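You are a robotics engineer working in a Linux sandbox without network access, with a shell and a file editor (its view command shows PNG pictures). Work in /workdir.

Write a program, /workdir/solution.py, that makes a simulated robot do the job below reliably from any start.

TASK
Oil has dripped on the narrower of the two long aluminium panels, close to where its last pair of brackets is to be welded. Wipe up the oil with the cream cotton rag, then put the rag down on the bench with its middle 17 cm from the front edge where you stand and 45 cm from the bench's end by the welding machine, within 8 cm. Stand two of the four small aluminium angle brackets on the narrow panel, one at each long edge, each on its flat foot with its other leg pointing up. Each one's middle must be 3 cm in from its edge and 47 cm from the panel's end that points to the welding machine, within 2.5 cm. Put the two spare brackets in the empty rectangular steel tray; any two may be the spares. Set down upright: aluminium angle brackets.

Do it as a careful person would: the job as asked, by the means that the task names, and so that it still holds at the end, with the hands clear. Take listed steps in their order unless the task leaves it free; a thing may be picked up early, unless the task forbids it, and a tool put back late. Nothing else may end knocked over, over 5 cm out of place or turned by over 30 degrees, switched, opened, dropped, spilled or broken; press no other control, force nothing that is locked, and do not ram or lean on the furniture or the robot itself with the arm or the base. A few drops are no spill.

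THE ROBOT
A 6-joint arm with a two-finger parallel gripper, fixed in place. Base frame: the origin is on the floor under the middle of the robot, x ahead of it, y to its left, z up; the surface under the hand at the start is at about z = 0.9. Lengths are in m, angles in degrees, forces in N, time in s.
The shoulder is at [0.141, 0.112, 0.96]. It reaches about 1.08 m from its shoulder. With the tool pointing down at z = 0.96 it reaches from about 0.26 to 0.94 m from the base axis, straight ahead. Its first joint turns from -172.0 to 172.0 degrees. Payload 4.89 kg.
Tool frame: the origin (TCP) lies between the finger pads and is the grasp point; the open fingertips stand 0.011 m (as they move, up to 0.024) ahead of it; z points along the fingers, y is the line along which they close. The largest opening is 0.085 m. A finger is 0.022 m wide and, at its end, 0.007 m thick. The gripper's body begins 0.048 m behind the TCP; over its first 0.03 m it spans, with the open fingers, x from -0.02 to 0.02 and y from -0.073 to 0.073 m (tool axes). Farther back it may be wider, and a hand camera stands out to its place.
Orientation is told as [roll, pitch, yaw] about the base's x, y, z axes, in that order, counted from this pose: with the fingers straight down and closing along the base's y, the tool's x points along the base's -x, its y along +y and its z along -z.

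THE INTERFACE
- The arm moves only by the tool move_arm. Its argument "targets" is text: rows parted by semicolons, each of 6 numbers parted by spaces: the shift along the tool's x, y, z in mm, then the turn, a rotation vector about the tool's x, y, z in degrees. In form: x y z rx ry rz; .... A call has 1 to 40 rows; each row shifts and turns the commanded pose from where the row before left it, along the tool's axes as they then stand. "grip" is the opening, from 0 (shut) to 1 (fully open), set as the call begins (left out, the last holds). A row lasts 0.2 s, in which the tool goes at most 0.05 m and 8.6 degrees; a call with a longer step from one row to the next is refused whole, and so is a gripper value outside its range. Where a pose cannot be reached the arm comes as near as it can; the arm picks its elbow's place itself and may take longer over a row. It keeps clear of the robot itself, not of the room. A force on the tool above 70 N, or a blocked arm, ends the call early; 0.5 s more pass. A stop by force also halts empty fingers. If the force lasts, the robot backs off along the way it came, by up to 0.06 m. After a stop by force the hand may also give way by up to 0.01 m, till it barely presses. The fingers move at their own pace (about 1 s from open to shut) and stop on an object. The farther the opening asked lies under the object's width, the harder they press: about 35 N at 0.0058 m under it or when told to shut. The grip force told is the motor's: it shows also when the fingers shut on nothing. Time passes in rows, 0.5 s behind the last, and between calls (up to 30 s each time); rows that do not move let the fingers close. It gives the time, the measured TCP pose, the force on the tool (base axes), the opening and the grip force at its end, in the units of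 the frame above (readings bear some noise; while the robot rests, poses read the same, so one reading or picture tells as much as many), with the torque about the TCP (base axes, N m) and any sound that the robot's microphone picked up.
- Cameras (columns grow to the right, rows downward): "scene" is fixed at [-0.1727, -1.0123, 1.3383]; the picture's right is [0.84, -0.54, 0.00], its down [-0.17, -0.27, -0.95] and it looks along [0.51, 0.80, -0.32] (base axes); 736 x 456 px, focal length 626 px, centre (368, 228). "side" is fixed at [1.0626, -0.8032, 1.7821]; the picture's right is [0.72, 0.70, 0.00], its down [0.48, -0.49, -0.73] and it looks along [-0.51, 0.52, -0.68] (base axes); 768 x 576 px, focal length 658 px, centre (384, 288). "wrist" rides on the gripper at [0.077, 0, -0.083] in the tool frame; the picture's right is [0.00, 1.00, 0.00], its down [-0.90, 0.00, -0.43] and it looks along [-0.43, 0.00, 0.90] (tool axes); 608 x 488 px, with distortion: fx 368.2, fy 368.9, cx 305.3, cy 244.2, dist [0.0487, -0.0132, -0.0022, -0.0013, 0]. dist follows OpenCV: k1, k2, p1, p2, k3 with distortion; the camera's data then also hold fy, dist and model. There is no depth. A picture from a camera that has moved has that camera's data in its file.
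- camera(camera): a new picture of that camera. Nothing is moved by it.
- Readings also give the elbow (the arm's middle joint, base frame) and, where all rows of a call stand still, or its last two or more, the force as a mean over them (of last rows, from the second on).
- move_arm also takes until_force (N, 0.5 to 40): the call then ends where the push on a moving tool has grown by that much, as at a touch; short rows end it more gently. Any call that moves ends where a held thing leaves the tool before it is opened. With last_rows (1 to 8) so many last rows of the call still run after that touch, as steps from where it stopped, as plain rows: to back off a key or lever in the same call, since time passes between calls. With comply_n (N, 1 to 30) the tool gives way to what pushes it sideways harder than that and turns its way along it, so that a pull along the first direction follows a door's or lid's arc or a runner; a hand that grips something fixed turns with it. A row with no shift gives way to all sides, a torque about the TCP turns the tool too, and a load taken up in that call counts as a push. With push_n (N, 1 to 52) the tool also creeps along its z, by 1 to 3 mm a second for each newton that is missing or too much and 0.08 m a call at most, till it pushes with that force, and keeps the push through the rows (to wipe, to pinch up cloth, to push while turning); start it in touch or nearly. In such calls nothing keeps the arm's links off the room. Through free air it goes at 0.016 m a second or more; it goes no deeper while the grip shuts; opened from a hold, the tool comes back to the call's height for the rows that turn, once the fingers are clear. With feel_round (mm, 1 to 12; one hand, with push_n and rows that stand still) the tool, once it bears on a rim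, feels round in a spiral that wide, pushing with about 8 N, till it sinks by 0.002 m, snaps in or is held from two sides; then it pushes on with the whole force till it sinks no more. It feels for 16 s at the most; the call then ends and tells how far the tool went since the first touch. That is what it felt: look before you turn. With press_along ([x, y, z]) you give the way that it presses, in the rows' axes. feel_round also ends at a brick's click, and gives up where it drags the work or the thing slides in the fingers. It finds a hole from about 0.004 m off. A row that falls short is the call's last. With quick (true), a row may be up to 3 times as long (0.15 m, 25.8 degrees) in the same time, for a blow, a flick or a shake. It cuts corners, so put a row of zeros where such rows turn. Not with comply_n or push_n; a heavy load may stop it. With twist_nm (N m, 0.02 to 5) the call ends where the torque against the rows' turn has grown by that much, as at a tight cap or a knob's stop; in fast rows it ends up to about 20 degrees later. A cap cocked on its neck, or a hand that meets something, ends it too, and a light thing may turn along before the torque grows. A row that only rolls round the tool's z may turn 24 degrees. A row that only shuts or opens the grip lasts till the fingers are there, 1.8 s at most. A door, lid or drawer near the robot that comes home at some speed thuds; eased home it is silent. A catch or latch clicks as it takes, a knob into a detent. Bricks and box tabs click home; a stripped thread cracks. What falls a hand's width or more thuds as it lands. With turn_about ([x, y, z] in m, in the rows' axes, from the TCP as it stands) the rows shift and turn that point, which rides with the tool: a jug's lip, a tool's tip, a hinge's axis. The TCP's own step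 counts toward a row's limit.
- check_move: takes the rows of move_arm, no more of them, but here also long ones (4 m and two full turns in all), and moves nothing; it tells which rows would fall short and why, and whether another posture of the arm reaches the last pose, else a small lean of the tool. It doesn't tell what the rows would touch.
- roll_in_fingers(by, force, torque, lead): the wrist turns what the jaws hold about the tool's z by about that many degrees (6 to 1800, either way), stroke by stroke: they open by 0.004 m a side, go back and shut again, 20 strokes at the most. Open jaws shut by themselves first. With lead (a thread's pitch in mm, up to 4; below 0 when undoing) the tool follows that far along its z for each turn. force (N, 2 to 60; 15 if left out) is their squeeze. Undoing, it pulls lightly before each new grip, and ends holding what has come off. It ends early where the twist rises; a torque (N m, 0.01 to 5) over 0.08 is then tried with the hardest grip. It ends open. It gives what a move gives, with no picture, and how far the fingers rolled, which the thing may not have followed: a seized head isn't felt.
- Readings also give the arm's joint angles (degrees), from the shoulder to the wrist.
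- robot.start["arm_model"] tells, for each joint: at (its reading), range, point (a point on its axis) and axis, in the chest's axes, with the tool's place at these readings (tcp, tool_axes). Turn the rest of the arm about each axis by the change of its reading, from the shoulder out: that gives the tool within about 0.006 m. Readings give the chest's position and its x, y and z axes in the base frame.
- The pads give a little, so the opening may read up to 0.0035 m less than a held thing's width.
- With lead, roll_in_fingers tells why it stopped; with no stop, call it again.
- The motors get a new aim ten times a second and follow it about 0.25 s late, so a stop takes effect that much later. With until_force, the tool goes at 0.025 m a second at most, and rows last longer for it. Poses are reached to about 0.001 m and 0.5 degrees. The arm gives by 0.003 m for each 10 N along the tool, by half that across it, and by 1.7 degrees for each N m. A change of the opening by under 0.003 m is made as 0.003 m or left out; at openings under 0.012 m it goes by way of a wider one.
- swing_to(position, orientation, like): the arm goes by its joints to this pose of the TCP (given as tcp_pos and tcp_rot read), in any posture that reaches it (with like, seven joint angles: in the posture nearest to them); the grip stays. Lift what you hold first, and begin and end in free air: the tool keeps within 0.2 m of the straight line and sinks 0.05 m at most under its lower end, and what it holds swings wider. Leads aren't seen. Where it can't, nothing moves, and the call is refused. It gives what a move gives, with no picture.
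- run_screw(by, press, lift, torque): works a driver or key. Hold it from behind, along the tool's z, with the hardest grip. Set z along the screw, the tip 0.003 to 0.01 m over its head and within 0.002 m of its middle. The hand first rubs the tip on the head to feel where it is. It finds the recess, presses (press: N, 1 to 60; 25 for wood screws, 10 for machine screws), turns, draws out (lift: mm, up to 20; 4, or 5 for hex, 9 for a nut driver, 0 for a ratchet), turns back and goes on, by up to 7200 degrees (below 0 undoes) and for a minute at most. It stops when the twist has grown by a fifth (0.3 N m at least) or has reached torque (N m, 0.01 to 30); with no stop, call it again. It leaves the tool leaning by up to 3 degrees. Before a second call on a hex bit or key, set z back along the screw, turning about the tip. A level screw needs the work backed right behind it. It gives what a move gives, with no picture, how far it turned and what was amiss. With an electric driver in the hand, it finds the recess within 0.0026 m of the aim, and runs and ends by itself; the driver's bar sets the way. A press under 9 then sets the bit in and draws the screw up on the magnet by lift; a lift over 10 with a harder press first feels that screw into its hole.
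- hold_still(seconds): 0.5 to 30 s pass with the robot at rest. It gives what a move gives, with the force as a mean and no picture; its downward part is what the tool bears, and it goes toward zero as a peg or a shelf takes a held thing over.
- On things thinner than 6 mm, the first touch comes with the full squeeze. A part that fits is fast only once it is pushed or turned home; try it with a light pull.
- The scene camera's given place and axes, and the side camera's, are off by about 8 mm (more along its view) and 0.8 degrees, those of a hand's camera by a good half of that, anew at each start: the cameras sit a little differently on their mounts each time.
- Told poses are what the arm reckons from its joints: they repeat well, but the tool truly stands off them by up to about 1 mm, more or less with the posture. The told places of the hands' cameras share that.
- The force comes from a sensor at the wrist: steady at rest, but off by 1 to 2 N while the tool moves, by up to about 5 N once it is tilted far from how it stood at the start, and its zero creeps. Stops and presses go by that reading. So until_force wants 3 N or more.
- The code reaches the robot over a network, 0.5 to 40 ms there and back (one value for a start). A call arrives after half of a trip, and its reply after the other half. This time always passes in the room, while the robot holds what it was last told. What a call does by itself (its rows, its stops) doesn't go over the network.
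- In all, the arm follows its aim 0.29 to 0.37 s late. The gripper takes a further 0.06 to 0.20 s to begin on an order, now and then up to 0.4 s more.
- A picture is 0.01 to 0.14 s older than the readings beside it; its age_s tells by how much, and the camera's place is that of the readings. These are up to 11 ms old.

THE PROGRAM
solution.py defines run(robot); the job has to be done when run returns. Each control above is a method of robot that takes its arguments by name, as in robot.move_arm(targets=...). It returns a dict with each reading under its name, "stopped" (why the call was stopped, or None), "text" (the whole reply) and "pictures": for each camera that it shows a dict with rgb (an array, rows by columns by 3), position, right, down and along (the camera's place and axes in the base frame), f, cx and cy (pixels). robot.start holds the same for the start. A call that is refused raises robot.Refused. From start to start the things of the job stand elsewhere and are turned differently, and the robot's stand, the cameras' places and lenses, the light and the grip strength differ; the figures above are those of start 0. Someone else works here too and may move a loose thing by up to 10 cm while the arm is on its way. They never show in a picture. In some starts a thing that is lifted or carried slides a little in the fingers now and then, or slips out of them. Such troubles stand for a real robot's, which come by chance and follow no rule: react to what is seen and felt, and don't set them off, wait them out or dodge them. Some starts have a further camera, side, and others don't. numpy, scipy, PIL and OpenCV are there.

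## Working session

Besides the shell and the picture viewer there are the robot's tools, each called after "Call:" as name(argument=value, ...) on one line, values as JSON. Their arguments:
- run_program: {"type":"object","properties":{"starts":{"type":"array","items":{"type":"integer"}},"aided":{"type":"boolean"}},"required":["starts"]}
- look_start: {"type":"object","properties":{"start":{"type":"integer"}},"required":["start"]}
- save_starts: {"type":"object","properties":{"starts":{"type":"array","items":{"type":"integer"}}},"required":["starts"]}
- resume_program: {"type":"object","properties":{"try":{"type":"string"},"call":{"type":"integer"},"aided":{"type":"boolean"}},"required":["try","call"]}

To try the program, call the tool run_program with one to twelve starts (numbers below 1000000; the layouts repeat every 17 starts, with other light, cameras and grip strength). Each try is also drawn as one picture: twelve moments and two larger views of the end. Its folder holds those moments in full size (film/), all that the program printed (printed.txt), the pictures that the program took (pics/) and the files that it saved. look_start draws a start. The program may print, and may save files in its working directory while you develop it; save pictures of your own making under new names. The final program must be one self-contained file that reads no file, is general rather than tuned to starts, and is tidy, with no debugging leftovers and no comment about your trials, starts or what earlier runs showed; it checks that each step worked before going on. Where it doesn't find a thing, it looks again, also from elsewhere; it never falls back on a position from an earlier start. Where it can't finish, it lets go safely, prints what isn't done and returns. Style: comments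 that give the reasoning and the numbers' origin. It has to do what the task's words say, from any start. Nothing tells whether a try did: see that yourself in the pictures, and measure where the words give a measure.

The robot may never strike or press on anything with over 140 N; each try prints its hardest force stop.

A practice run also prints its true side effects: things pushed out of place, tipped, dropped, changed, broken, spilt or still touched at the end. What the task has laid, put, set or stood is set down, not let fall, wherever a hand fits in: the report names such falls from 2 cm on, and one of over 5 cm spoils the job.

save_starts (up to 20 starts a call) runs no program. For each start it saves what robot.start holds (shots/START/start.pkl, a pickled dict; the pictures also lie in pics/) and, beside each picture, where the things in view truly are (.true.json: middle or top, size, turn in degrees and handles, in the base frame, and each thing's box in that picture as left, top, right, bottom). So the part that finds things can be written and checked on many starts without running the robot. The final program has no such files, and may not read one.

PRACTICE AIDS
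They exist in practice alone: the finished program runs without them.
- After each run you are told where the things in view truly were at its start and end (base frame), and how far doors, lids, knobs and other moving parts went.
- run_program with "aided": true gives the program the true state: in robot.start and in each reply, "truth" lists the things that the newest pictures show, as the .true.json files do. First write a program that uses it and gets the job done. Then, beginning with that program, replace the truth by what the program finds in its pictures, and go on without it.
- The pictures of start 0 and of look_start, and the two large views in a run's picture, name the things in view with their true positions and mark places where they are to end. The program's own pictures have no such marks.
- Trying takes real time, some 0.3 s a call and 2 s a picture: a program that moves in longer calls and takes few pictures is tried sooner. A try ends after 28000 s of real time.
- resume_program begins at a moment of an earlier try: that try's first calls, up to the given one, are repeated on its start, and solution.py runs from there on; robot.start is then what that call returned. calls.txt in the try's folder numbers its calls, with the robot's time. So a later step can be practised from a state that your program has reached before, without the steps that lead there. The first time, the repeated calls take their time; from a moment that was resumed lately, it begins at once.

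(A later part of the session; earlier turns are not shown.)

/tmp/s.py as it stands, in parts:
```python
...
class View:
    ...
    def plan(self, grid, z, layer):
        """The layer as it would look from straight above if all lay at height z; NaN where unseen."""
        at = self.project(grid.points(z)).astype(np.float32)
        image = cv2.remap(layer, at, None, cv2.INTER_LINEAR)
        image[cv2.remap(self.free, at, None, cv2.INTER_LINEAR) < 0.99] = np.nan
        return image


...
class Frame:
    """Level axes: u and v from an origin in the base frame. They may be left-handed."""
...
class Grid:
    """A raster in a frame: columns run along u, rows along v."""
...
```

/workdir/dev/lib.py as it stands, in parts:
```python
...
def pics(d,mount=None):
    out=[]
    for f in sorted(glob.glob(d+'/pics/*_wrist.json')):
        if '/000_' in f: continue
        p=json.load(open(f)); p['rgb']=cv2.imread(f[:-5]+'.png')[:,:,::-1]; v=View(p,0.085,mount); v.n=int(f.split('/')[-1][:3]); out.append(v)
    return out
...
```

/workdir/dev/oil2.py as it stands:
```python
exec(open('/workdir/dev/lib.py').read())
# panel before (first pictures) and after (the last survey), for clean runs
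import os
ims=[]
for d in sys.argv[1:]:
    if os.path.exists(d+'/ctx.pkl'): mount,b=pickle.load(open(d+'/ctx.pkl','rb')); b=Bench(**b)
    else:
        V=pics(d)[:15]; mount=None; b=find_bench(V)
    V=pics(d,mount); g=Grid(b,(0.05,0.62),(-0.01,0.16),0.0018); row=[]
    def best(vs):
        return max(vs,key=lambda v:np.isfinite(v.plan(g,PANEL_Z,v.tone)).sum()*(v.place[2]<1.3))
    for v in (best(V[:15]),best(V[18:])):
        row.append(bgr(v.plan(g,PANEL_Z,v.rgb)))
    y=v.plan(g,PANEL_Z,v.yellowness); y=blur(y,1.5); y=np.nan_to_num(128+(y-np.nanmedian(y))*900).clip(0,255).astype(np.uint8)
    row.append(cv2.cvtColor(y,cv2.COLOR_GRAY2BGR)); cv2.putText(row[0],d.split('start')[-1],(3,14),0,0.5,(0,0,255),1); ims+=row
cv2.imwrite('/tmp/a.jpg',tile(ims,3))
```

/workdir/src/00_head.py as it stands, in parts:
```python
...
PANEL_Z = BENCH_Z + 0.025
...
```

Call:
run_program(starts=[114,115,116,117,118,126,130], aided=false)

```text
start 114: the program ran to its end; ended at 310 s after 254 calls; force stops 0; side effects: none; picture: runs/024_start114/film.png
truly, at the start (base frame, m): cotton rag middle [0.306, -0.306, 0.901], its own corners [[0.221, -0.171, 0.901], [0.171, -0.384, 0.901], [0.384, -0.436, 0.901], [0.435, -0.224, 0.901]], 100% lying open; front strip on the welding bench top [0.339, -0.226, 0.9], turned -135.0 degrees; aluminium bracket middle [0.706, 0.014, 0.913], turned -135.0 degrees; narrow aluminium panel middle [1.494, 0.514, 0.913], turned -135.0 degrees; aluminium bracket middle [0.534, -0.086, 0.913], turned -155.0 degrees; aluminium bracket middle [0.518, 0.004, 0.913], turned -75.0 degrees; steel tray top [0.805, 0.172, 0.903], turned 169.0 degrees; aluminium bracket middle [0.431, -0.058, 0.913], turned 177.0 degrees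; steel tray middle [0.805, 0.172, 0.915], turned 169.0 degrees
truly, at the end (base frame, m): cotton rag middle [0.161, -0.475, 0.915], its own corners [[0.123, -0.387, 0.901], [0.157, -0.455, 0.901], [0.127, -0.522, 0.901], [0.218, -0.49, 0.902]], 21% lying open; front strip on the welding bench top [0.339, -0.226, 0.9], turned -135.0 degrees; aluminium bracket middle [0.796, -0.243, 0.938], turned -135.0 degrees; narrow aluminium panel middle [1.494, 0.514, 0.913], turned -135.0 degrees; aluminium bracket middle [0.734, -0.181, 0.938], turned -135.0 degrees; aluminium bracket middle [0.84, 0.166, 0.917], turned 79.0 degrees; steel tray top [0.805, 0.172, 0.903], turned 169.0 degrees; aluminium bracket middle [0.775, 0.178, 0.917], turned -101.0 degrees; scouring pad middle [0.346, -0.601, 0.905], turned -50.0 degrees; laser goggles middle [0.078, -0.841, 0.937], turned -105.0 degrees
truly, parts that move: degreaser spray bottle trigger turns from 0 (shut) to 20 (open) degrees: -0 at the start, -0 to -0 on the way, -0 at the end
Looking for the brackets again: the fingers have lost their hold.
The job is done.

start 115: the program ran to its end; ended at 250 s after 203 calls; force stops 0; side effects: none; picture: runs/024_start115/film.png
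truly, at the start (base frame, m): cotton rag middle [0.306, -0.306, 0.901], its own corners [[0.221, -0.171, 0.901], [0.171, -0.384, 0.901], [0.384, -0.436, 0.901], [0.435, -0.224, 0.901]], 100% lying open; front strip on the welding bench top [0.339, -0.226, 0.9], turned -135.0 degrees; aluminium bracket middle [0.636, -0.004, 0.913], turned -135.0 degrees; narrow aluminium panel middle [1.494, 0.515, 0.913], turned -135.0 degrees; aluminium bracket middle [0.531, -0.083, 0.913], turned -155.0 degrees; aluminium bracket middle [0.478, 0.08, 0.913], turned -76.0 degrees; steel tray top [0.791, 0.096, 0.903], turned 20.0 degrees; aluminium bracket middle [0.472, -0.117, 0.913], turned 148.0 degrees; steel tray middle [0.791, 0.096, 0.915], turned 20.0 degrees
truly, at the end (base frame, m): cotton rag middle [0.152, -0.458, 0.913], its own corners [[0.197, -0.392, 0.902], [0.101, -0.485, 0.901], [0.198, -0.505, 0.901], [0.181, -0.456, 0.902]], 28% lying open; front strip on the welding bench top [0.339, -0.226, 0.9], turned -135.0 degrees; aluminium bracket middle [0.794, -0.244, 0.938], turned -135.0 degrees; narrow aluminium panel middle [1.494, 0.515, 0.913], turned -135.0 degrees; aluminium bracket middle [0.734, -0.182, 0.938], turned -135.0 degrees; aluminium bracket middle [0.824, 0.11, 0.917], turned -69.0 degrees; steel tray top [0.791, 0.096, 0.903], turned 20.0 degrees; aluminium bracket middle [0.763, 0.086, 0.917], turned 111.0 degrees; scouring pad middle [0.347, -0.601, 0.905], turned -50.0 degrees; laser goggles middle [0.078, -0.841, 0.937], turned -105.0 degrees
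truly, parts that move: degreaser spray bottle trigger turns from 0 (shut) to 20 (open) degrees: -0 at the start, -0 to -0 on the way, -0 at the end
The job is done.

start 116: the program ran to its end; ended at 261 s after 215 calls; force stops 0; side effects: none; picture: runs/024_start116/film.png
truly, at the start (base frame, m): cotton rag middle [0.341, -0.412, 0.901], its own corners [[0.257, -0.277, 0.901], [0.206, -0.49, 0.901], [0.42, -0.542, 0.901], [0.47, -0.33, 0.901]], 100% lying open; front strip on the welding bench top [0.375, -0.332, 0.9], turned -135.0 degrees; aluminium bracket middle [0.694, -0.09, 0.913], turned -135.0 degrees; narrow aluminium panel middle [1.529, 0.409, 0.913], turned -135.0 degrees; aluminium bracket middle [0.541, -0.134, 0.913], turned -155.0 degrees; aluminium bracket middle [0.585, -0.037, 0.913], turned -6.0 degrees; steel tray top [0.836, 0.094, 0.903], turned 177.0 degrees; aluminium bracket middle [0.427, -0.176, 0.913], turned 29.0 degrees; steel tray middle [0.836, 0.094, 0.915], turned 177.0 degrees
truly, at the end (base frame, m): cotton rag middle [0.191, -0.555, 0.913], its own corners [[0.189, -0.47, 0.901], [0.147, -0.535, 0.901], [0.247, -0.594, 0.906], [0.221, -0.561, 0.902]], 29% lying open; front strip on the welding bench top [0.375, -0.332, 0.9], turned -135.0 degrees; aluminium bracket middle [0.832, -0.35, 0.938], turned -135.0 degrees; narrow aluminium panel middle [1.529, 0.409, 0.913], turned -135.0 degrees; aluminium bracket middle [0.77, -0.288, 0.938], turned -135.0 degrees; aluminium bracket middle [0.872, 0.093, 0.917], turned -93.0 degrees; steel tray top [0.836, 0.094, 0.903], turned 177.0 degrees; aluminium bracket middle [0.807, 0.096, 0.917], turned -93.0 degrees; scouring pad middle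 [0.382, -0.707, 0.905], turned -50.0 degrees; laser goggles middle [0.113, -0.947, 0.937], turned -105.0 degrees
The job is done.

start 117: the program ran to its end; ended at 248 s after 205 calls; force stops 0; side effects: none; picture: runs/024_start117/film.png
truly, at the start (base frame, m): cotton rag middle [0.306, -0.377, 0.901], its own corners [[0.221, -0.242, 0.901], [0.171, -0.454, 0.901], [0.384, -0.506, 0.901], [0.435, -0.294, 0.901]], 100% lying open; front strip on the welding bench top [0.339, -0.297, 0.9], turned -135.0 degrees; aluminium bracket middle [0.69, -0.118, 0.913], turned -135.0 degrees; narrow aluminium panel middle [1.494, 0.444, 0.913], turned -135.0 degrees; aluminium bracket middle [0.515, -0.196, 0.913], turned -155.0 degrees; aluminium bracket middle [0.499, -0.102, 0.913], turned -106.0 degrees; steel tray top [0.782, 0.14, 0.903], turned 6.0 degrees; aluminium bracket middle [0.419, -0.072, 0.913], turned 81.0 degrees
truly, at the end (base frame, m): cotton rag middle [0.15, -0.528, 0.913], its own corners [[0.18, -0.456, 0.919], [0.148, -0.484, 0.902], [0.211, -0.558, 0.902], [0.184, -0.519, 0.903]], 27% lying open; front strip on the welding bench top [0.339, -0.297, 0.9], turned -135.0 degrees; aluminium bracket middle [0.794, -0.315, 0.938], turned -135.0 degrees; narrow aluminium panel middle [1.494, 0.444, 0.913], turned -135.0 degrees; aluminium bracket middle [0.734, -0.252, 0.938], turned -135.0 degrees; aluminium bracket middle [0.817, 0.145, 0.917], turned -83.0 degrees; steel tray top [0.782, 0.14, 0.903], turned 6.0 degrees; aluminium bracket middle [0.753, 0.138, 0.917], turned 97.0 degrees; scouring pad middle [0.347, -0.672, 0.905], turned -50.0 degrees; laser goggles middle [0.078, -0.912, 0.937], turned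 -105.0 degrees
The job is done.

start 118: the program ran to its end; ended at 253 s after 202 calls; force stops 0; side effects: none; picture: runs/024_start118/film.png
truly, at the start (base frame, m): cotton rag middle [0.27, -0.342, 0.901], its own corners [[0.186, -0.207, 0.901], [0.135, -0.419, 0.901], [0.349, -0.471, 0.901], [0.4, -0.259, 0.901]], 100% lying open; front strip on the welding bench top [0.304, -0.262, 0.9], turned -135.0 degrees; aluminium bracket middle [0.623, -0.05, 0.913], turned -135.0 degrees; narrow aluminium panel middle [1.458, 0.479, 0.913], turned -135.0 degrees; aluminium bracket middle [0.554, -0.147, 0.913], turned -155.0 degrees; aluminium bracket middle [0.486, 0.005, 0.913], turned 95.0 degrees; steel tray top [0.775, 0.116, 0.903], turned -177.0 degrees; aluminium bracket middle [0.403, -0.102, 0.913], turned 125.0 degrees; scouring pad middle [0.311, -0.636, 0.905], turned -50.0 degrees; scriber middle [0.719, -0.552, 0.929], turned -65.0 degrees
truly, at the end (base frame, m): cotton rag middle [0.128, -0.477, 0.913], its own corners [[0.134, -0.434, 0.902], [0.087, -0.47, 0.901], [0.186, -0.497, 0.901], [0.158, -0.483, 0.901]], 24% lying open; front strip on the welding bench top [0.304, -0.262, 0.9], turned -135.0 degrees; aluminium bracket middle [0.761, -0.279, 0.938], turned -135.0 degrees; narrow aluminium panel middle [1.458, 0.479, 0.913], turned -135.0 degrees; aluminium bracket middle [0.699, -0.217, 0.938], turned -135.0 degrees; aluminium bracket middle [0.813, 0.12, 0.917], turned 93.0 degrees; steel tray top [0.775, 0.116, 0.903], turned -177.0 degrees; aluminium bracket middle [0.743, 0.118, 0.917], turned 93.0 degrees; scouring pad middle [0.311, -0.636, 0.905], turned -50.0 degrees; laser goggles middle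 [0.043, -0.877, 0.937], turned -105.0 degrees
truly, parts that move: degreaser spray bottle trigger turns from 0 (shut) to 20 (open) degrees: -0 at the start, -0 to -0 on the way, -0 at the end
The job is done.

start 126: the program ran to its end; ended at 263 s after 221 calls; force stops 0; side effects: none; picture: runs/024_start126/film.png
truly, at the start (base frame, m): cotton rag middle [0.306, -0.448, 0.901], its own corners [[0.221, -0.313, 0.901], [0.171, -0.525, 0.901], [0.384, -0.577, 0.901], [0.435, -0.365, 0.901]], 100% lying open; front strip on the welding bench top [0.339, -0.368, 0.9], turned -135.0 degrees; aluminium bracket middle [0.683, -0.196, 0.913], turned -135.0 degrees; narrow aluminium panel middle [1.494, 0.373, 0.913], turned -135.0 degrees; aluminium bracket middle [0.545, -0.247, 0.913], turned -155.0 degrees; aluminium bracket middle [0.596, -0.172, 0.913], turned 15.0 degrees; steel tray top [0.718, 0.075, 0.903], turned 3.0 degrees; aluminium bracket middle [0.392, -0.211, 0.913], turned -27.0 degrees
truly, at the end (base frame, m): cotton rag middle [0.155, -0.592, 0.914], its own corners [[0.192, -0.52, 0.901], [0.125, -0.555, 0.901], [0.215, -0.62, 0.901], [0.184, -0.59, 0.905]], 26% lying open; front strip on the welding bench top [0.339, -0.368, 0.9], turned -135.0 degrees; aluminium bracket middle [0.797, -0.386, 0.938], turned 45.0 degrees; narrow aluminium panel middle [1.494, 0.373, 0.913], turned -135.0 degrees; aluminium bracket middle [0.736, -0.323, 0.938], turned 45.0 degrees; aluminium bracket middle [0.755, 0.078, 0.917], turned -87.0 degrees; steel tray top [0.718, 0.075, 0.903], turned 3.0 degrees; aluminium bracket middle [0.689, 0.074, 0.917], turned -87.0 degrees; scouring pad middle [0.347, -0.742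, 0.905], turned -50.0 degrees; laser goggles middle [0.078, -0.983, 0.937], turned -105.0 degrees
The job is done.

start 130: the program ran to its end; ended at 261 s after 214 calls; force stops 0; side effects: none; picture: runs/024_start130/film.png
truly, at the start (base frame, m): cotton rag middle [0.27, -0.412, 0.901], its own corners [[0.186, -0.277, 0.901], [0.135, -0.49, 0.901], [0.349, -0.542, 0.901], [0.4, -0.33, 0.901]], 100% lying open; front strip on the welding bench top [0.304, -0.332, 0.9], turned -135.0 degrees; aluminium bracket middle [0.692, -0.116, 0.913], turned -135.0 degrees; narrow aluminium panel middle [1.458, 0.409, 0.913], turned -135.0 degrees; aluminium bracket middle [0.559, -0.143, 0.913], turned -155.0 degrees; aluminium bracket middle [0.539, -0.057, 0.913], turned -110.0 degrees; steel tray top [0.67, 0.044, 0.903], turned 48.0 degrees; aluminium bracket middle [0.428, -0.127, 0.913], turned -167.0 degrees; scriber middle [0.719, -0.623, 0.929], turned -65.0 degrees; steel tray middle [0.67, 0.044, 0.915], turned 48.0 degrees
truly, at the end (base frame, m): cotton rag middle [0.127, -0.55, 0.912], its own corners [[0.161, -0.467, 0.901], [0.124, -0.506, 0.901], [0.147, -0.634, 0.905], [0.17, -0.529, 0.902]], 30% lying open; front strip on the welding bench top [0.304, -0.332, 0.9], turned -135.0 degrees; aluminium bracket middle [0.763, -0.35, 0.938], turned 45.0 degrees; narrow aluminium panel middle [1.458, 0.409, 0.913], turned -135.0 degrees; aluminium bracket middle [0.699, -0.29, 0.938], turned -135.0 degrees; aluminium bracket middle [0.695, 0.069, 0.917], turned -43.0 degrees; steel tray top [0.67, 0.044, 0.903], turned 48.0 degrees; aluminium bracket middle [0.651, 0.024, 0.917], turned 137.0 degrees; scouring pad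 middle [0.311, -0.707, 0.905], turned -50.0 degrees
The job is done.
```

```bash
cd /workdir && cat > dev/t_cover.py <<'E'
exec(open('/workdir/dev/lib.py').read())
V=pics('runs/024_start130')[:7]; A=np.array([[1,1],[1,-1]])/2**.5; F=Frame((0.381,-0.564),A)
g=Grid(F,(-0.4,0.4),(-0.3,0.5),0.003)
seen=[np.isfinite(v.plan(g,PANEL_Z,v.tone)) for v in V]
for dv in np.arange(-0.2,0.21,0.025):
    s=''
    for du in np.arange(-0.25,0.26,0.025):
        c=int((du+.4)/.003); r=int((dv+.3)/.003); k=' .'
        for n,name in ((7,' 2'),(4,' 1')):
            u=np.any([m[r+3:r+47,c-2:c+3].all(1) for m in seen[:n]],0); m=np.any(seen[:n],0)
            if u.mean()>0.55 and (m[r,c:c+26].mean()+m[r+49,c:c+26].mean())/2>0.4: k=name
        s+=k
    print('%+.3f'%dv,s)
E
python dev/t_cover.py; python dev/oil2.py runs/024_start*
```

```text
-0.200  1 1 1 1 1 1 1 1 1 1 1 1 1 1 1 1 1 1 1 1 1
-0.175  1 1 1 1 1 1 1 1 1 1 1 1 1 1 1 1 1 1 1 1 1
-0.150  1 1 1 1 1 1 1 1 1 1 1 1 1 1 1 1 1 1 1 1 1
-0.125  1 1 1 1 1 1 1 1 1 1 1 1 1 1 1 1 1 1 1 1 1
-0.100  1 1 1 1 1 1 1 1 1 1 1 1 1 1 1 1 1 1 1 1 1
-0.075  1 1 1 1 1 1 2 2 2 1 1 1 1 1 1 1 1 1 1 1 1
-0.050  1 1 1 1 1 1 2 2 2 2 1 1 1 1 1 1 1 1 1 1 1
-0.025  1 1 1 1 1 2 2 2 2 2 1 1 1 1 1 1 1 1 1 1 1
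-0.000  1 1 1 1 2 2 2 2 2 2 1 1 1 1 1 1 1 1 1 1 2
+0.025  1 1 1 2 2 2 2 2 2 1 1 1 1 1 1 1 1 1 1 1 2
+0.050  1 1 1 2 2 2 2 2 2 1 1 1 1 1 1 1 1 1 1 1 2
+0.075  1 1 2 2 2 2 2 2 2 1 1 1 1 1 1 1 1 1 1 2 2
+0.100  1 2 2 2 2 2 2 2 2 1 1 1 1 1 1 1 1 1 1 2 2
+0.125  1 2 2 2 2 2 2 2 2 1 1 1 1 1 1 1 1 1 1 2 2
+0.150  . 2 2 2 2 2 2 2 2 1 1 1 1 1 1 1 1 1 1 2 2
+0.175  . . . . 2 2 2 2 2 1 1 1 1 1 1 1 1 1 1 2 2
+0.200  . . . . . . . 2 2 1 1 1 1 1 1 1 1 1 2 2 2
```

View /tmp/a.jpg

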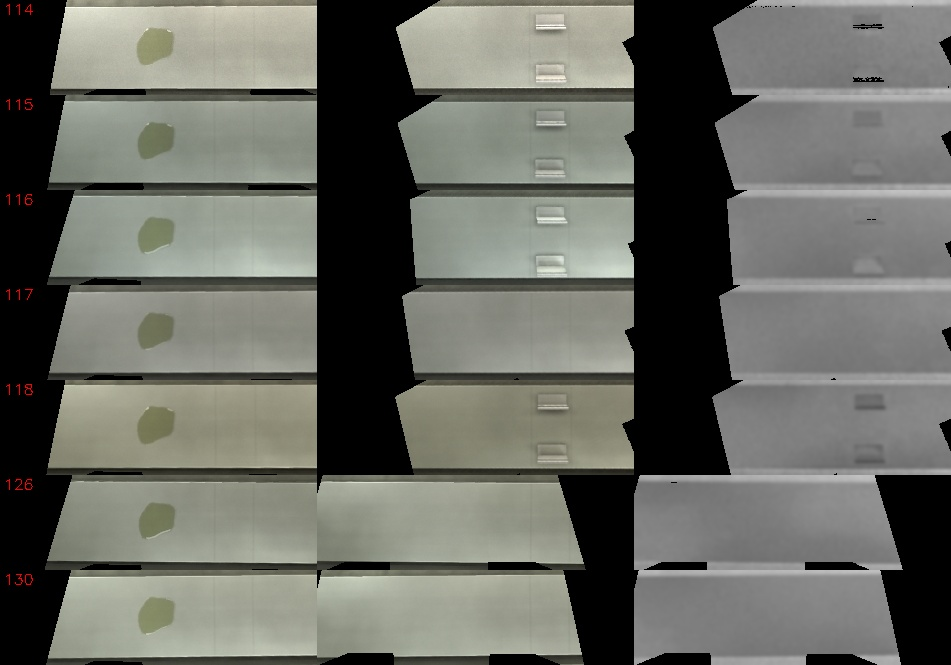

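Call:
run_program(starts=[17000,34001,51002,68003,85004,170005,255006,340008,425009,510010,595012,680014], aided=false)

```text
start 17000: the program ran to its end; ended at 250 s after 215 calls; force stops 0; side effects: none; picture: runs/025_start17000/film.png
truly, at the start (base frame, m): cotton rag middle [0.306, -0.377, 0.901], its own corners [[0.221, -0.242, 0.901], [0.171, -0.454, 0.901], [0.384, -0.506, 0.901], [0.435, -0.294, 0.901]], 100% lying open; front strip on the welding bench top [0.339, -0.297, 0.9], turned -135.0 degrees; aluminium bracket middle [0.697, -0.021, 0.913], turned -135.0 degrees; narrow aluminium panel middle [1.494, 0.444, 0.913], turned -135.0 degrees; aluminium bracket middle [0.597, -0.107, 0.913], turned -155.0 degrees; aluminium bracket middle [0.552, 0.016, 0.913], turned 154.0 degrees; steel tray top [0.851, 0.068, 0.903], turned 31.0 degrees; aluminium bracket middle [0.494, -0.177, 0.913], turned -119.0 degrees; steel tray middle [0.851, 0.068, 0.915], turned 31.0 degrees
truly, at the end (base frame, m): cotton rag middle [0.157, -0.513, 0.911], its own corners [[0.103, -0.499, 0.908], [0.12, -0.517, 0.901], [0.189, -0.581, 0.913], [0.172, -0.515, 0.901]], 22% lying open; front strip on the welding bench top [0.339, -0.297, 0.9], turned -135.0 degrees; aluminium bracket middle [0.796, -0.315, 0.938], turned -135.0 degrees; narrow aluminium panel middle [1.494, 0.444, 0.913], turned -135.0 degrees; aluminium bracket middle [0.734, -0.253, 0.938], turned -135.0 degrees; aluminium bracket middle [0.88, 0.086, 0.917], turned 121.0 degrees; steel tray top [0.851, 0.068, 0.903], turned 31.0 degrees; aluminium bracket middle [0.824, 0.053, 0.917], turned -59.0 degrees; scouring pad middle [0.347, -0.672, 0.905], turned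 -50.0 degrees; laser goggles middle [0.078, -0.912, 0.937], turned -105.0 degrees
truly, parts that move: degreaser spray bottle trigger turns from 0 (shut) to 20 (open) degrees: -0 at the start, -0 to -0 on the way, -0 at the end
The job is done.

start 34001: the program ran to its end; ended at 245 s after 205 calls; force stops 0; side effects: none; picture: runs/025_start34001/film.png
truly, at the start (base frame, m): cotton rag middle [0.306, -0.377, 0.901], its own corners [[0.221, -0.242, 0.901], [0.171, -0.454, 0.901], [0.384, -0.506, 0.901], [0.435, -0.294, 0.901]], 100% lying open; front strip on the welding bench top [0.339, -0.297, 0.9], turned -135.0 degrees; aluminium bracket middle [0.665, -0.139, 0.913], turned -135.0 degrees; narrow aluminium panel middle [1.494, 0.444, 0.913], turned -135.0 degrees; aluminium bracket middle [0.511, -0.109, 0.913], turned -155.0 degrees; aluminium bracket middle [0.555, 0.011, 0.913], turned -40.0 degrees; steel tray top [0.687, 0.079, 0.903], turned 126.0 degrees; aluminium bracket middle [0.453, -0.061, 0.913], turned 118.0 degrees; scouring pad middle [0.346, -0.672, 0.905], turned -50.0 degrees
truly, at the end (base frame, m): cotton rag middle [0.151, -0.531, 0.91], its own corners [[0.172, -0.438, 0.905], [0.136, -0.505, 0.903], [0.152, -0.595, 0.901], [0.186, -0.516, 0.901]], 32% lying open; front strip on the welding bench top [0.339, -0.297, 0.9], turned -135.0 degrees; aluminium bracket middle [0.795, -0.316, 0.938], turned -135.0 degrees; narrow aluminium panel middle [1.494, 0.444, 0.913], turned -135.0 degrees; aluminium bracket middle [0.733, -0.252, 0.938], turned -135.0 degrees; aluminium bracket middle [0.707, 0.05, 0.917], turned 35.0 degrees; steel tray top [0.687, 0.079, 0.903], turned 126.0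 degrees; aluminium bracket middle [0.669, 0.104, 0.917], turned -145.0 degrees; scouring pad middle [0.346, -0.672, 0.905], turned -50.0 degrees; laser goggles middle [0.078, -0.912, 0.937], turned -105.0 degrees
The job is done.

start 51002: the program ran to its end; ended at 244 s after 209 calls; force stops 0; side effects: none; picture: runs/025_start51002/film.png
truly, at the start (base frame, m): cotton rag middle [0.306, -0.377, 0.901], its own corners [[0.221, -0.242, 0.901], [0.171, -0.454, 0.901], [0.384, -0.506, 0.901], [0.435, -0.294, 0.901]], 100% lying open; front strip on the welding bench top [0.339, -0.297, 0.9], turned -135.0 degrees; aluminium bracket middle [0.689, -0.075, 0.913], turned -135.0 degrees; narrow aluminium panel middle [1.494, 0.444, 0.913], turned -135.0 degrees; aluminium bracket middle [0.576, -0.143, 0.913], turned -155.0 degrees; aluminium bracket middle [0.623, -0.027, 0.913], turned 48.0 degrees; steel tray top [0.735, 0.145, 0.903], turned -85.0 degrees; aluminium bracket middle [0.423, -0.151, 0.913], turned -160.0 degrees; scouring pad middle [0.346, -0.672, 0.905], turned -50.0 degrees
truly, at the end (base frame, m): cotton rag middle [0.15, -0.534, 0.913], its own corners [[0.154, -0.459, 0.901], [0.128, -0.5, 0.903], [0.199, -0.577, 0.909], [0.182, -0.512, 0.902]], 25% lying open; front strip on the welding bench top [0.339, -0.297, 0.9], turned -135.0 degrees; aluminium bracket middle [0.794, -0.314, 0.938], turned -135.0 degrees; narrow aluminium panel middle [1.494, 0.444, 0.913], turned -135.0 degrees; aluminium bracket middle [0.734, -0.254, 0.938], turned -135.0 degrees; aluminium bracket middle [0.732, 0.182, 0.917], turned 5.0 degrees; steel tray top [0.735, 0.145, 0.903], turned -85.0 degrees; aluminium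 bracket middle [0.737, 0.115, 0.917], turned -175.0 degrees; scouring pad middle [0.346, -0.672, 0.905], turned -50.0 degrees; laser goggles middle [0.078, -0.912, 0.937], turned -105.0 degrees
truly, parts that move: degreaser spray bottle trigger turns from 0 (shut) to 20 (open) degrees: -0 at the start, -0 to -0 on the way, -0 at the end
The job is done.

start 68003: the program ran to its end; ended at 245 s after 205 calls; force stops 0; side effects: none; picture: runs/025_start68003/film.png
truly, at the start (base frame, m): cotton rag middle [0.306, -0.377, 0.901], its own corners [[0.221, -0.242, 0.901], [0.171, -0.454, 0.901], [0.384, -0.506, 0.901], [0.435, -0.294, 0.901]], 100% lying open; front strip on the welding bench top [0.339, -0.297, 0.9], turned -135.0 degrees; aluminium bracket middle [0.693, -0.108, 0.913], turned -135.0 degrees; narrow aluminium panel middle [1.494, 0.444, 0.913], turned -135.0 degrees; aluminium bracket middle [0.618, -0.193, 0.913], turned -155.0 degrees; aluminium bracket middle [0.517, 0.048, 0.913], turned 15.0 degrees; steel tray top [0.741, 0.151, 0.903], turned 28.0 degrees; aluminium bracket middle [0.499, -0.167, 0.913], turned 61.0 degrees; steel tray middle [0.741, 0.151, 0.915], turned 28.0 degrees
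truly, at the end (base frame, m): cotton rag middle [0.158, -0.519, 0.911], its own corners [[0.124, -0.449, 0.901], [0.14, -0.49, 0.902], [0.211, -0.563, 0.901], [0.192, -0.525, 0.901]], 29% lying open; front strip on the welding bench top [0.339, -0.297, 0.9], turned -135.0 degrees; aluminium bracket middle [0.796, -0.314, 0.938], turned -135.0 degrees; narrow aluminium panel middle [1.494, 0.444, 0.913], turned -135.0 degrees; aluminium bracket middle [0.734, -0.253, 0.938], turned -135.0 degrees; aluminium bracket middle [0.774, 0.17, 0.917], turned -63.0 degrees; steel tray top [0.741, 0.151, 0.903], turned 28.0 degrees; aluminium bracket middle [0.716, 0.138, 0.917], turned 117.0 degrees; scouring pad middle [0.347, -0.672, 0.905], turned -50.0 degrees; laser goggles middle [0.078, -0.912, 0.937], turned -105.0 degrees
The job is done.

start 85004: the program ran to its end; ended at 345 s after 289 calls; force stops 0; side effects: none; picture: runs/025_start85004/film.png
truly, at the start (base frame, m): cotton rag middle [0.27, -0.342, 0.901], its own corners [[0.186, -0.207, 0.901], [0.135, -0.419, 0.901], [0.349, -0.471, 0.901], [0.4, -0.259, 0.901]], 100% lying open; front strip on the welding bench top [0.304, -0.262, 0.9], turned -135.0 degrees; aluminium bracket middle [0.649, -0.079, 0.913], turned -135.0 degrees; narrow aluminium panel middle [1.458, 0.479, 0.913], turned -135.0 degrees; aluminium bracket middle [0.532, -0.163, 0.913], turned -155.0 degrees; aluminium bracket middle [0.508, -0.013, 0.913], turned 52.0 degrees; steel tray top [0.663, 0.118, 0.903], turned 142.0 degrees; aluminium bracket middle [0.454, -0.227, 0.913], turned 11.0 degrees; steel tray middle [0.663, 0.118, 0.915], turned 142.0 degrees; scriber middle [0.719, -0.552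, 0.929], turned -65.0 degrees
truly, at the end (base frame, m): cotton rag middle [0.13, -0.479, 0.914], its own corners [[0.122, -0.437, 0.906], [0.113, -0.463, 0.903], [0.156, -0.522, 0.904], [0.159, -0.466, 0.901]], 28% lying open; front strip on the welding bench top [0.304, -0.262, 0.9], turned -135.0 degrees; aluminium bracket middle [0.759, -0.279, 0.938], turned -135.0 degrees; narrow aluminium panel middle [1.458, 0.479, 0.913], turned -135.0 degrees; aluminium bracket middle [0.698, -0.218, 0.938], turned -135.0 degrees; aluminium bracket middle [0.634, 0.14, 0.917], turned 53.0 degrees; steel tray top [0.663, 0.118, 0.903], turned 142.0 degrees; aluminium bracket middle [0.69, 0.098, 0.917], turned 53.0 degrees; scouring pad middle [0.311, -0.636, 0.905], turned -50.0 degrees; laser goggles middle [0.043, -0.877, 0.937], turned -105.0 degrees
truly, parts that move: degreaser spray bottle trigger turns from 0 (shut) to 20 (open) degrees: -0 at the start, -0 to -0 on the way, -0 at the end
Looking for the brackets again: the fingers have lost their hold.
The job is done.

start 170005: the program ran to its end; ended at 296 s after 243 calls; force stops 0; side effects: none; picture: runs/025_start170005/film.png
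truly, at the start (base frame, m): cotton rag middle [0.306, -0.377, 0.901], its own corners [[0.221, -0.242, 0.901], [0.171, -0.454, 0.901], [0.384, -0.506, 0.901], [0.435, -0.294, 0.901]], 100% lying open; front strip on the welding bench top [0.339, -0.297, 0.9], turned -135.0 degrees; aluminium bracket middle [0.613, -0.058, 0.913], turned -135.0 degrees; narrow aluminium panel middle [1.494, 0.444, 0.913], turned -135.0 degrees; aluminium bracket middle [0.516, -0.088, 0.913], turned -155.0 degrees; aluminium bracket middle [0.545, -0.018, 0.913], turned -97.0 degrees; steel tray top [0.8, 0.118, 0.903], turned 167.0 degrees; aluminium bracket middle [0.436, -0.087, 0.913], turned 130.0 degrees
truly, at the end (base frame, m): cotton rag middle [0.16, -0.517, 0.914], its own corners [[0.205, -0.455, 0.901], [0.116, -0.503, 0.901], [0.203, -0.567, 0.901], [0.19, -0.519, 0.902]], 28% lying open; front strip on the welding bench top [0.339, -0.297, 0.9], turned -135.0 degrees; aluminium bracket middle [0.796, -0.316, 0.938], turned -135.0 degrees; narrow aluminium panel middle [1.494, 0.444, 0.913], turned -135.0 degrees; aluminium bracket middle [0.735, -0.253, 0.938], turned -135.0 degrees; aluminium bracket middle [0.833, 0.109, 0.917], turned 77.0 degrees; steel tray top [0.8, 0.118, 0.903], turned 167.0 degrees; aluminium bracket middle [0.766, 0.126, 0.917], turned -103.0 degrees; scouring pad middle [0.347, -0.672, 0.905], turned -50.0 degrees
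Looking for the brackets again: the fingers have lost their hold.
The job is done.

start 255006: the program ran to its end; ended at 253 s after 235 calls; force stops 0; side effects: none; picture: runs/025_start255006/film.png
truly, at the start (base frame, m): cotton rag middle [0.377, -0.377, 0.901], its own corners [[0.292, -0.242, 0.901], [0.241, -0.454, 0.901], [0.455, -0.506, 0.901], [0.506, -0.294, 0.901]], 100% lying open; front strip on the welding bench top [0.41, -0.297, 0.9], turned -135.0 degrees; aluminium bracket middle [0.765, -0.069, 0.913], turned -135.0 degrees; narrow aluminium panel middle [1.564, 0.444, 0.913], turned -135.0 degrees; aluminium bracket middle [0.637, -0.185, 0.913], turned -155.0 degrees; aluminium bracket middle [0.587, -0.062, 0.913], turned 31.0 degrees; steel tray top [0.924, 0.076, 0.903], turned 31.0 degrees; aluminium bracket middle [0.473, -0.104, 0.913], turned -138.0 degrees
truly, at the end (base frame, m): cotton rag middle [0.249, -0.511, 0.912], its own corners [[0.264, -0.415, 0.904], [0.238, -0.501, 0.902], [0.297, -0.536, 0.906], [0.264, -0.52, 0.901]], 30% lying open; front strip on the welding bench top [0.41, -0.297, 0.9], turned -135.0 degrees; aluminium bracket middle [0.865, -0.313, 0.938], turned -135.0 degrees; narrow aluminium panel middle [1.564, 0.444, 0.913], turned -135.0 degrees; aluminium bracket middle [0.804, -0.252, 0.938], turned -135.0 degrees; aluminium bracket middle [0.897, 0.061, 0.917], turned -59.0 degrees; steel tray top [0.924, 0.076, 0.903], turned 31.0 degrees; aluminium bracket middle [0.945, 0.106, 0.917], turned 121.0 degrees; scouring pad middle [0.417, -0.672, 0.905], turned -50.0 degrees; laser goggles middle [0.149, -0.912, 0.937], turned -105.0 degrees
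The job is done.

start 340008: the program ran to its end; ended at 248 s after 222 calls; force stops 0; side effects: none; picture: runs/025_start340008/film.png
truly, at the start (base frame, m): cotton rag middle [0.377, -0.377, 0.901], its own corners [[0.292, -0.242, 0.901], [0.241, -0.454, 0.901], [0.455, -0.506, 0.901], [0.506, -0.294, 0.901]], 100% lying open; front strip on the welding bench top [0.41, -0.297, 0.9], turned -135.0 degrees; aluminium bracket middle [0.652, -0.077, 0.913], turned -135.0 degrees; narrow aluminium panel middle [1.564, 0.444, 0.913], turned -135.0 degrees; aluminium bracket middle [0.614, -0.177, 0.913], turned -155.0 degrees; aluminium bracket middle [0.598, -0.066, 0.913], turned -137.0 degrees; steel tray top [0.828, 0.09, 0.903], turned 126.0 degrees; aluminium bracket middle [0.525, -0.054, 0.913], turned 50.0 degrees
truly, at the end (base frame, m): cotton rag middle [0.232, -0.515, 0.912], its own corners [[0.279, -0.461, 0.903], [0.223, -0.479, 0.901], [0.203, -0.559, 0.903], [0.27, -0.508, 0.901]], 26% lying open; front strip on the welding bench top [0.41, -0.297, 0.9], turned -135.0 degrees; aluminium bracket middle [0.866, -0.314, 0.938], turned -135.0 degrees; narrow aluminium panel middle [1.564, 0.444, 0.913], turned -135.0 degrees; aluminium bracket middle [0.804, -0.253, 0.938], turned -135.0 degrees; aluminium bracket middle [0.85, 0.062, 0.917], turned -143.0 degrees; steel tray top [0.828, 0.09, 0.903], turned 126.0 degrees; aluminium bracket middle [0.81, 0.114, 0.917], turned 37.0 degrees; scouring pad middle [0.417, -0.672, 0.905], turned -50.0 degrees; laser goggles middle [0.149, -0.912, 0.937], turned -105.0 degrees
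truly, parts that move: degreaser spray bottle trigger turns from 0 (shut) to 20 (open) degrees: -0 at the start, -0 to -0 on the way, -0 at the end
The job is done.

start 425009: the program ran to its end; ended at 247 s after 203 calls; force stops 0; side effects: none; picture: runs/025_start425009/film.png
truly, at the start (base frame, m): cotton rag middle [0.27, -0.342, 0.901], its own corners [[0.186, -0.207, 0.901], [0.135, -0.419, 0.901], [0.349, -0.471, 0.901], [0.4, -0.259, 0.901]], 100% lying open; front strip on the welding bench top [0.304, -0.262, 0.9], turned -135.0 degrees; aluminium bracket middle [0.601, -0.015, 0.913], turned -135.0 degrees; narrow aluminium panel middle [1.458, 0.479, 0.913], turned -135.0 degrees; aluminium bracket middle [0.524, -0.126, 0.913], turned -155.0 degrees; aluminium bracket middle [0.494, 0.025, 0.913], turned 69.0 degrees; steel tray top [0.717, 0.212, 0.903], turned -83.0 degrees; aluminium bracket middle [0.319, -0.065, 0.913], turned -138.0 degrees; steel tray middle [0.717, 0.212, 0.915], turned -83.0 degrees
truly, at the end (base frame, m): cotton rag middle [0.115, -0.495, 0.912], its own corners [[0.113, -0.394, 0.924], [0.098, -0.464, 0.903], [0.163, -0.556, 0.903], [0.147, -0.485, 0.903]], 33% lying open; front strip on the welding bench top [0.304, -0.262, 0.9], turned -135.0 degrees; aluminium bracket middle [0.761, -0.278, 0.938], turned -135.0 degrees; narrow aluminium panel middle [1.458, 0.479, 0.913], turned -135.0 degrees; aluminium bracket middle [0.7, -0.217, 0.938], turned -135.0 degrees; aluminium bracket middle [0.714, 0.248, 0.917], turned 7.0 degrees; steel tray top [0.717, 0.212, 0.903], turned -83.0 degrees; aluminium bracket middle [0.721, 0.183, 0.917], turned -173.0 degrees; scouring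 pad middle [0.311, -0.636, 0.905], turned -50.0 degrees; laser goggles middle [0.042, -0.877, 0.937], turned -105.0 degrees
The job is done.

start 510010: the program ran to its end; ended at 245 s after 217 calls; force stops 0; side effects: none; picture: runs/025_start510010/film.png
truly, at the start (base frame, m): cotton rag middle [0.341, -0.412, 0.901], its own corners [[0.257, -0.277, 0.901], [0.206, -0.49, 0.901], [0.42, -0.542, 0.901], [0.47, -0.33, 0.901]], 100% lying open; front strip on the welding bench top [0.375, -0.332, 0.9], turned -135.0 degrees; aluminium bracket middle [0.681, -0.113, 0.913], turned -135.0 degrees; narrow aluminium panel middle [1.529, 0.409, 0.913], turned -135.0 degrees; aluminium bracket middle [0.584, -0.217, 0.913], turned -155.0 degrees; aluminium bracket middle [0.563, -0.037, 0.913], turned -161.0 degrees; steel tray top [0.771, 0.102, 0.903], turned -133.0 degrees; aluminium bracket middle [0.466, -0.081, 0.913], turned -158.0 degrees
truly, at the end (base frame, m): cotton rag middle [0.2, -0.554, 0.913], its own corners [[0.194, -0.475, 0.904], [0.179, -0.526, 0.903], [0.218, -0.618, 0.901], [0.236, -0.552, 0.901]], 29% lying open; front strip on the welding bench top [0.375, -0.332, 0.9], turned -135.0 degrees; aluminium bracket middle [0.832, -0.349, 0.938], turned -135.0 degrees; narrow aluminium panel middle [1.529, 0.409, 0.913], turned -135.0 degrees; aluminium bracket middle [0.769, -0.289, 0.938], turned -135.0 degrees; aluminium bracket middle [0.794, 0.128, 0.917], turned 137.0 degrees; steel tray top [0.771, 0.102, 0.903], turned -133.0 degrees; aluminium bracket middle [0.749, 0.08, 0.917], turned 137.0 degrees; scouring pad middle [0.382, -0.707, 0.905], turned -50.0 degrees; laser goggles middle [0.113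, -0.947, 0.937], turned -105.0 degrees
The job is done.

start 595012: the program ran to its end; ended at 253 s after 205 calls; force stops 0; side effects: none; picture: runs/025_start595012/film.png
truly, at the start (base frame, m): cotton rag middle [0.306, -0.306, 0.901], its own corners [[0.221, -0.171, 0.901], [0.171, -0.384, 0.901], [0.384, -0.436, 0.901], [0.435, -0.224, 0.901]], 100% lying open; front strip on the welding bench top [0.339, -0.226, 0.9], turned -135.0 degrees; aluminium bracket middle [0.706, 0.014, 0.913], turned -135.0 degrees; narrow aluminium panel middle [1.494, 0.514, 0.913], turned -135.0 degrees; aluminium bracket middle [0.534, -0.086, 0.913], turned -155.0 degrees; aluminium bracket middle [0.518, 0.004, 0.913], turned -75.0 degrees; steel tray top [0.805, 0.172, 0.903], turned 169.0 degrees; aluminium bracket middle [0.431, -0.058, 0.913], turned 177.0 degrees; steel tray middle [0.805, 0.172, 0.915], turned 169.0 degrees
truly, at the end (base frame, m): cotton rag middle [0.163, -0.442, 0.913], its own corners [[0.199, -0.395, 0.902], [0.132, -0.443, 0.903], [0.177, -0.501, 0.902], [0.194, -0.443, 0.902]], 31% lying open; front strip on the welding bench top [0.339, -0.226, 0.9], turned -135.0 degrees; aluminium bracket middle [0.794, -0.245, 0.938], turned -135.0 degrees; narrow aluminium panel middle [1.494, 0.514, 0.913], turned -135.0 degrees; aluminium bracket middle [0.734, -0.182, 0.938], turned -135.0 degrees; aluminium bracket middle [0.842, 0.166, 0.917], turned 79.0 degrees; steel tray top [0.805, 0.172, 0.903], turned 169.0 degrees; aluminium bracket middle [0.777, 0.179, 0.917], turned -101.0 degrees; scouring pad middle [0.346, -0.601, 0.905], turned -50.0 degrees; laser goggles middle [0.078, -0.841, 0.937], turned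 -105.0 degrees
truly, parts that move: degreaser spray bottle trigger turns from 0 (shut) to 20 (open) degrees: -0 at the start, -0 to -0 on the way, -0 at the end
The job is done.

start 680014: the program ran to its end; ended at 244 s after 214 calls; force stops 0; side effects: none; picture: runs/025_start680014/film.png
truly, at the start (base frame, m): cotton rag middle [0.341, -0.412, 0.901], its own corners [[0.257, -0.277, 0.901], [0.206, -0.49, 0.901], [0.42, -0.542, 0.901], [0.47, -0.33, 0.901]], 100% lying open; front strip on the welding bench top [0.375, -0.332, 0.9], turned -135.0 degrees; aluminium bracket middle [0.694, -0.09, 0.913], turned -135.0 degrees; narrow aluminium panel middle [1.529, 0.409, 0.913], turned -135.0 degrees; aluminium bracket middle [0.541, -0.134, 0.913], turned -155.0 degrees; aluminium bracket middle [0.585, -0.037, 0.913], turned -6.0 degrees; steel tray top [0.836, 0.094, 0.903], turned 177.0 degrees; aluminium bracket middle [0.427, -0.176, 0.913], turned 29.0 degrees
truly, at the end (base frame, m): cotton rag middle [0.187, -0.558, 0.913], its own corners [[0.206, -0.495, 0.919], [0.155, -0.528, 0.904], [0.278, -0.587, 0.901], [0.219, -0.562, 0.903]], 28% lying open; front strip on the welding bench top [0.375, -0.332, 0.9], turned -135.0 degrees; aluminium bracket middle [0.831, -0.349, 0.938], turned -135.0 degrees; narrow aluminium panel middle [1.529, 0.409, 0.913], turned -135.0 degrees; aluminium bracket middle [0.768, -0.288, 0.938], turned -135.0 degrees; aluminium bracket middle [0.873, 0.096, 0.917], turned -93.0 degrees; steel tray top [0.836, 0.094, 0.903], turned 177.0 degrees; aluminium bracket middle [0.808, 0.097, 0.917], turned -93.0 degrees; scouring pad middle [0.382, -0.707, 0.905], turned -50.0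 degrees; laser goggles middle [0.113, -0.947, 0.937], turned -105.0 degrees
The job is done.
```

```bash
cd /workdir && python - <<'E'
import numpy as np
# start: rag at start, rag at end, far bracket, near bracket, tray (x,y,yaw), two spares
T={114:(.306,-.306,.161,-.475,.796,-.243,.734,-.181,.805,.172,169,.84,.166,.775,.178),
115:(.306,-.306,.152,-.458,.794,-.244,.734,-.182,.791,.096,20,.824,.11,.763,.086),
116:(.341,-.412,.191,-.555,.832,-.35,.77,-.288,.836,.094,177,.872,.093,.807,.096),
117:(.306,-.377,.15,-.528,.794,-.315,.734,-.252,.782,.14,6,.817,.145,.753,.138),
118:(.27,-.342,.128,-.477,.761,-.279,.699,-.217,.775,.116,-177,.813,.12,.743,.118),
126:(.306,-.448,.155,-.592,.797,-.386,.736,-.323,.718,.075,3,.755,.078,.689,.074),
130:(.27,-.412,.127,-.55,.763,-.35,.699,-.29,.67,.044,48,.695,.069,.651,.024),
17000:(.306,-.377,.157,-.513,.796,-.315,.734,-.253,.851,.068,31,.88,.086,.824,.053),
34001:(.306,-.377,.151,-.531,.795,-.316,.733,-.252,.687,.079,126,.707,.05,.669,.104),
51002:(.306,-.377,.15,-.534,.794,-.314,.734,-.254,.735,.145,-85,.732,.182,.737,.115),
68003:(.306,-.377,.158,-.519,.796,-.314,.734,-.253,.741,.151,28,.774,.17,.716,.138),
85004:(.27,-.342,.13,-.479,.759,-.279,.698,-.218,.663,.118,142,.634,.14,.69,.098),
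170005:(.306,-.377,.16,-.517,.796,-.316,.735,-.253,.8,.118,167,.833,.109,.766,.126),
255006:(.377,-.377,.249,-.511,.865,-.313,.804,-.252,.924,.076,31,.897,.061,.945,.106),
340008:(.377,-.377,.232,-.515,.866,-.314,.804,-.253,.828,.09,126,.85,.062,.81,.114),
425009:(.27,-.342,.115,-.495,.761,-.278,.7,-.217,.717,.212,-83,.714,.248,.721,.183),
510010:(.341,-.412,.2,-.554,.832,-.349,.769,-.289,.771,.102,-133,.794,.128,.749,.08),
595012:(.306,-.306,.163,-.442,.794,-.245,.734,-.182,.805,.172,169,.842,.166,.777,.179),
680014:(.341,-.412,.187,-.558,.831,-.349,.768,-.288,.836,.094,177,.873,.096,.808,.097)}
for s,t in T.items():
    t=np.array(t); r=t[:2]; e=lambda a,o:round(1000*np.linalg.norm(a-r-o))
    print(s,'rag',e(t[2:4],[-.15,-.132]),'brackets',e(t[4:6],[.49,.062]),e(t[6:8],[.426,.126]),'spares from tray middle',[round(1000*np.linalg.norm(t[i:i+2]-t[8:10])) for i in (11,13)])
E
python dev/oil2.py runs/025_start*; cat src/*.py | cmp - solution.py && cmp solution.py runs/025_start17000/solution.py && echo same
```

```text
114 rag 37 brackets 1 2 spares from tray middle [36, 31]
115 rag 20 brackets 2 3 spares from tray middle [36, 30]
116 rag 11 brackets 1 4 spares from tray middle [36, 29]
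117 rag 20 brackets 2 2 spares from tray middle [35, 29]
118 rag 9 brackets 1 3 spares from tray middle [38, 32]
126 rag 12 brackets 1 4 spares from tray middle [37, 29]
130 rag 9 brackets 3 5 spares from tray middle [35, 28]
17000 rag 4 brackets 0 3 spares from tray middle [34, 31]
34001 rag 23 brackets 1 1 spares from tray middle [35, 31]
51002 rag 26 brackets 2 4 spares from tray middle [37, 30]
68003 rag 10 brackets 1 3 spares from tray middle [38, 28]
85004 rag 11 brackets 1 3 spares from tray middle [36, 34]
170005 rag 9 brackets 1 4 spares from tray middle [34, 35]
255006 rag 22 brackets 3 1 spares from tray middle [31, 37]
340008 rag 8 brackets 1 2 spares from tray middle [36, 30]
425009 rag 22 brackets 2 4 spares from tray middle [36, 29]
510010 rag 13 brackets 1 4 spares from tray middle [35, 31]
595012 rag 8 brackets 2 3 spares from tray middle [37, 29]
680014 rag 15 brackets 1 2 spares from tray middle [37, 28]
same
```

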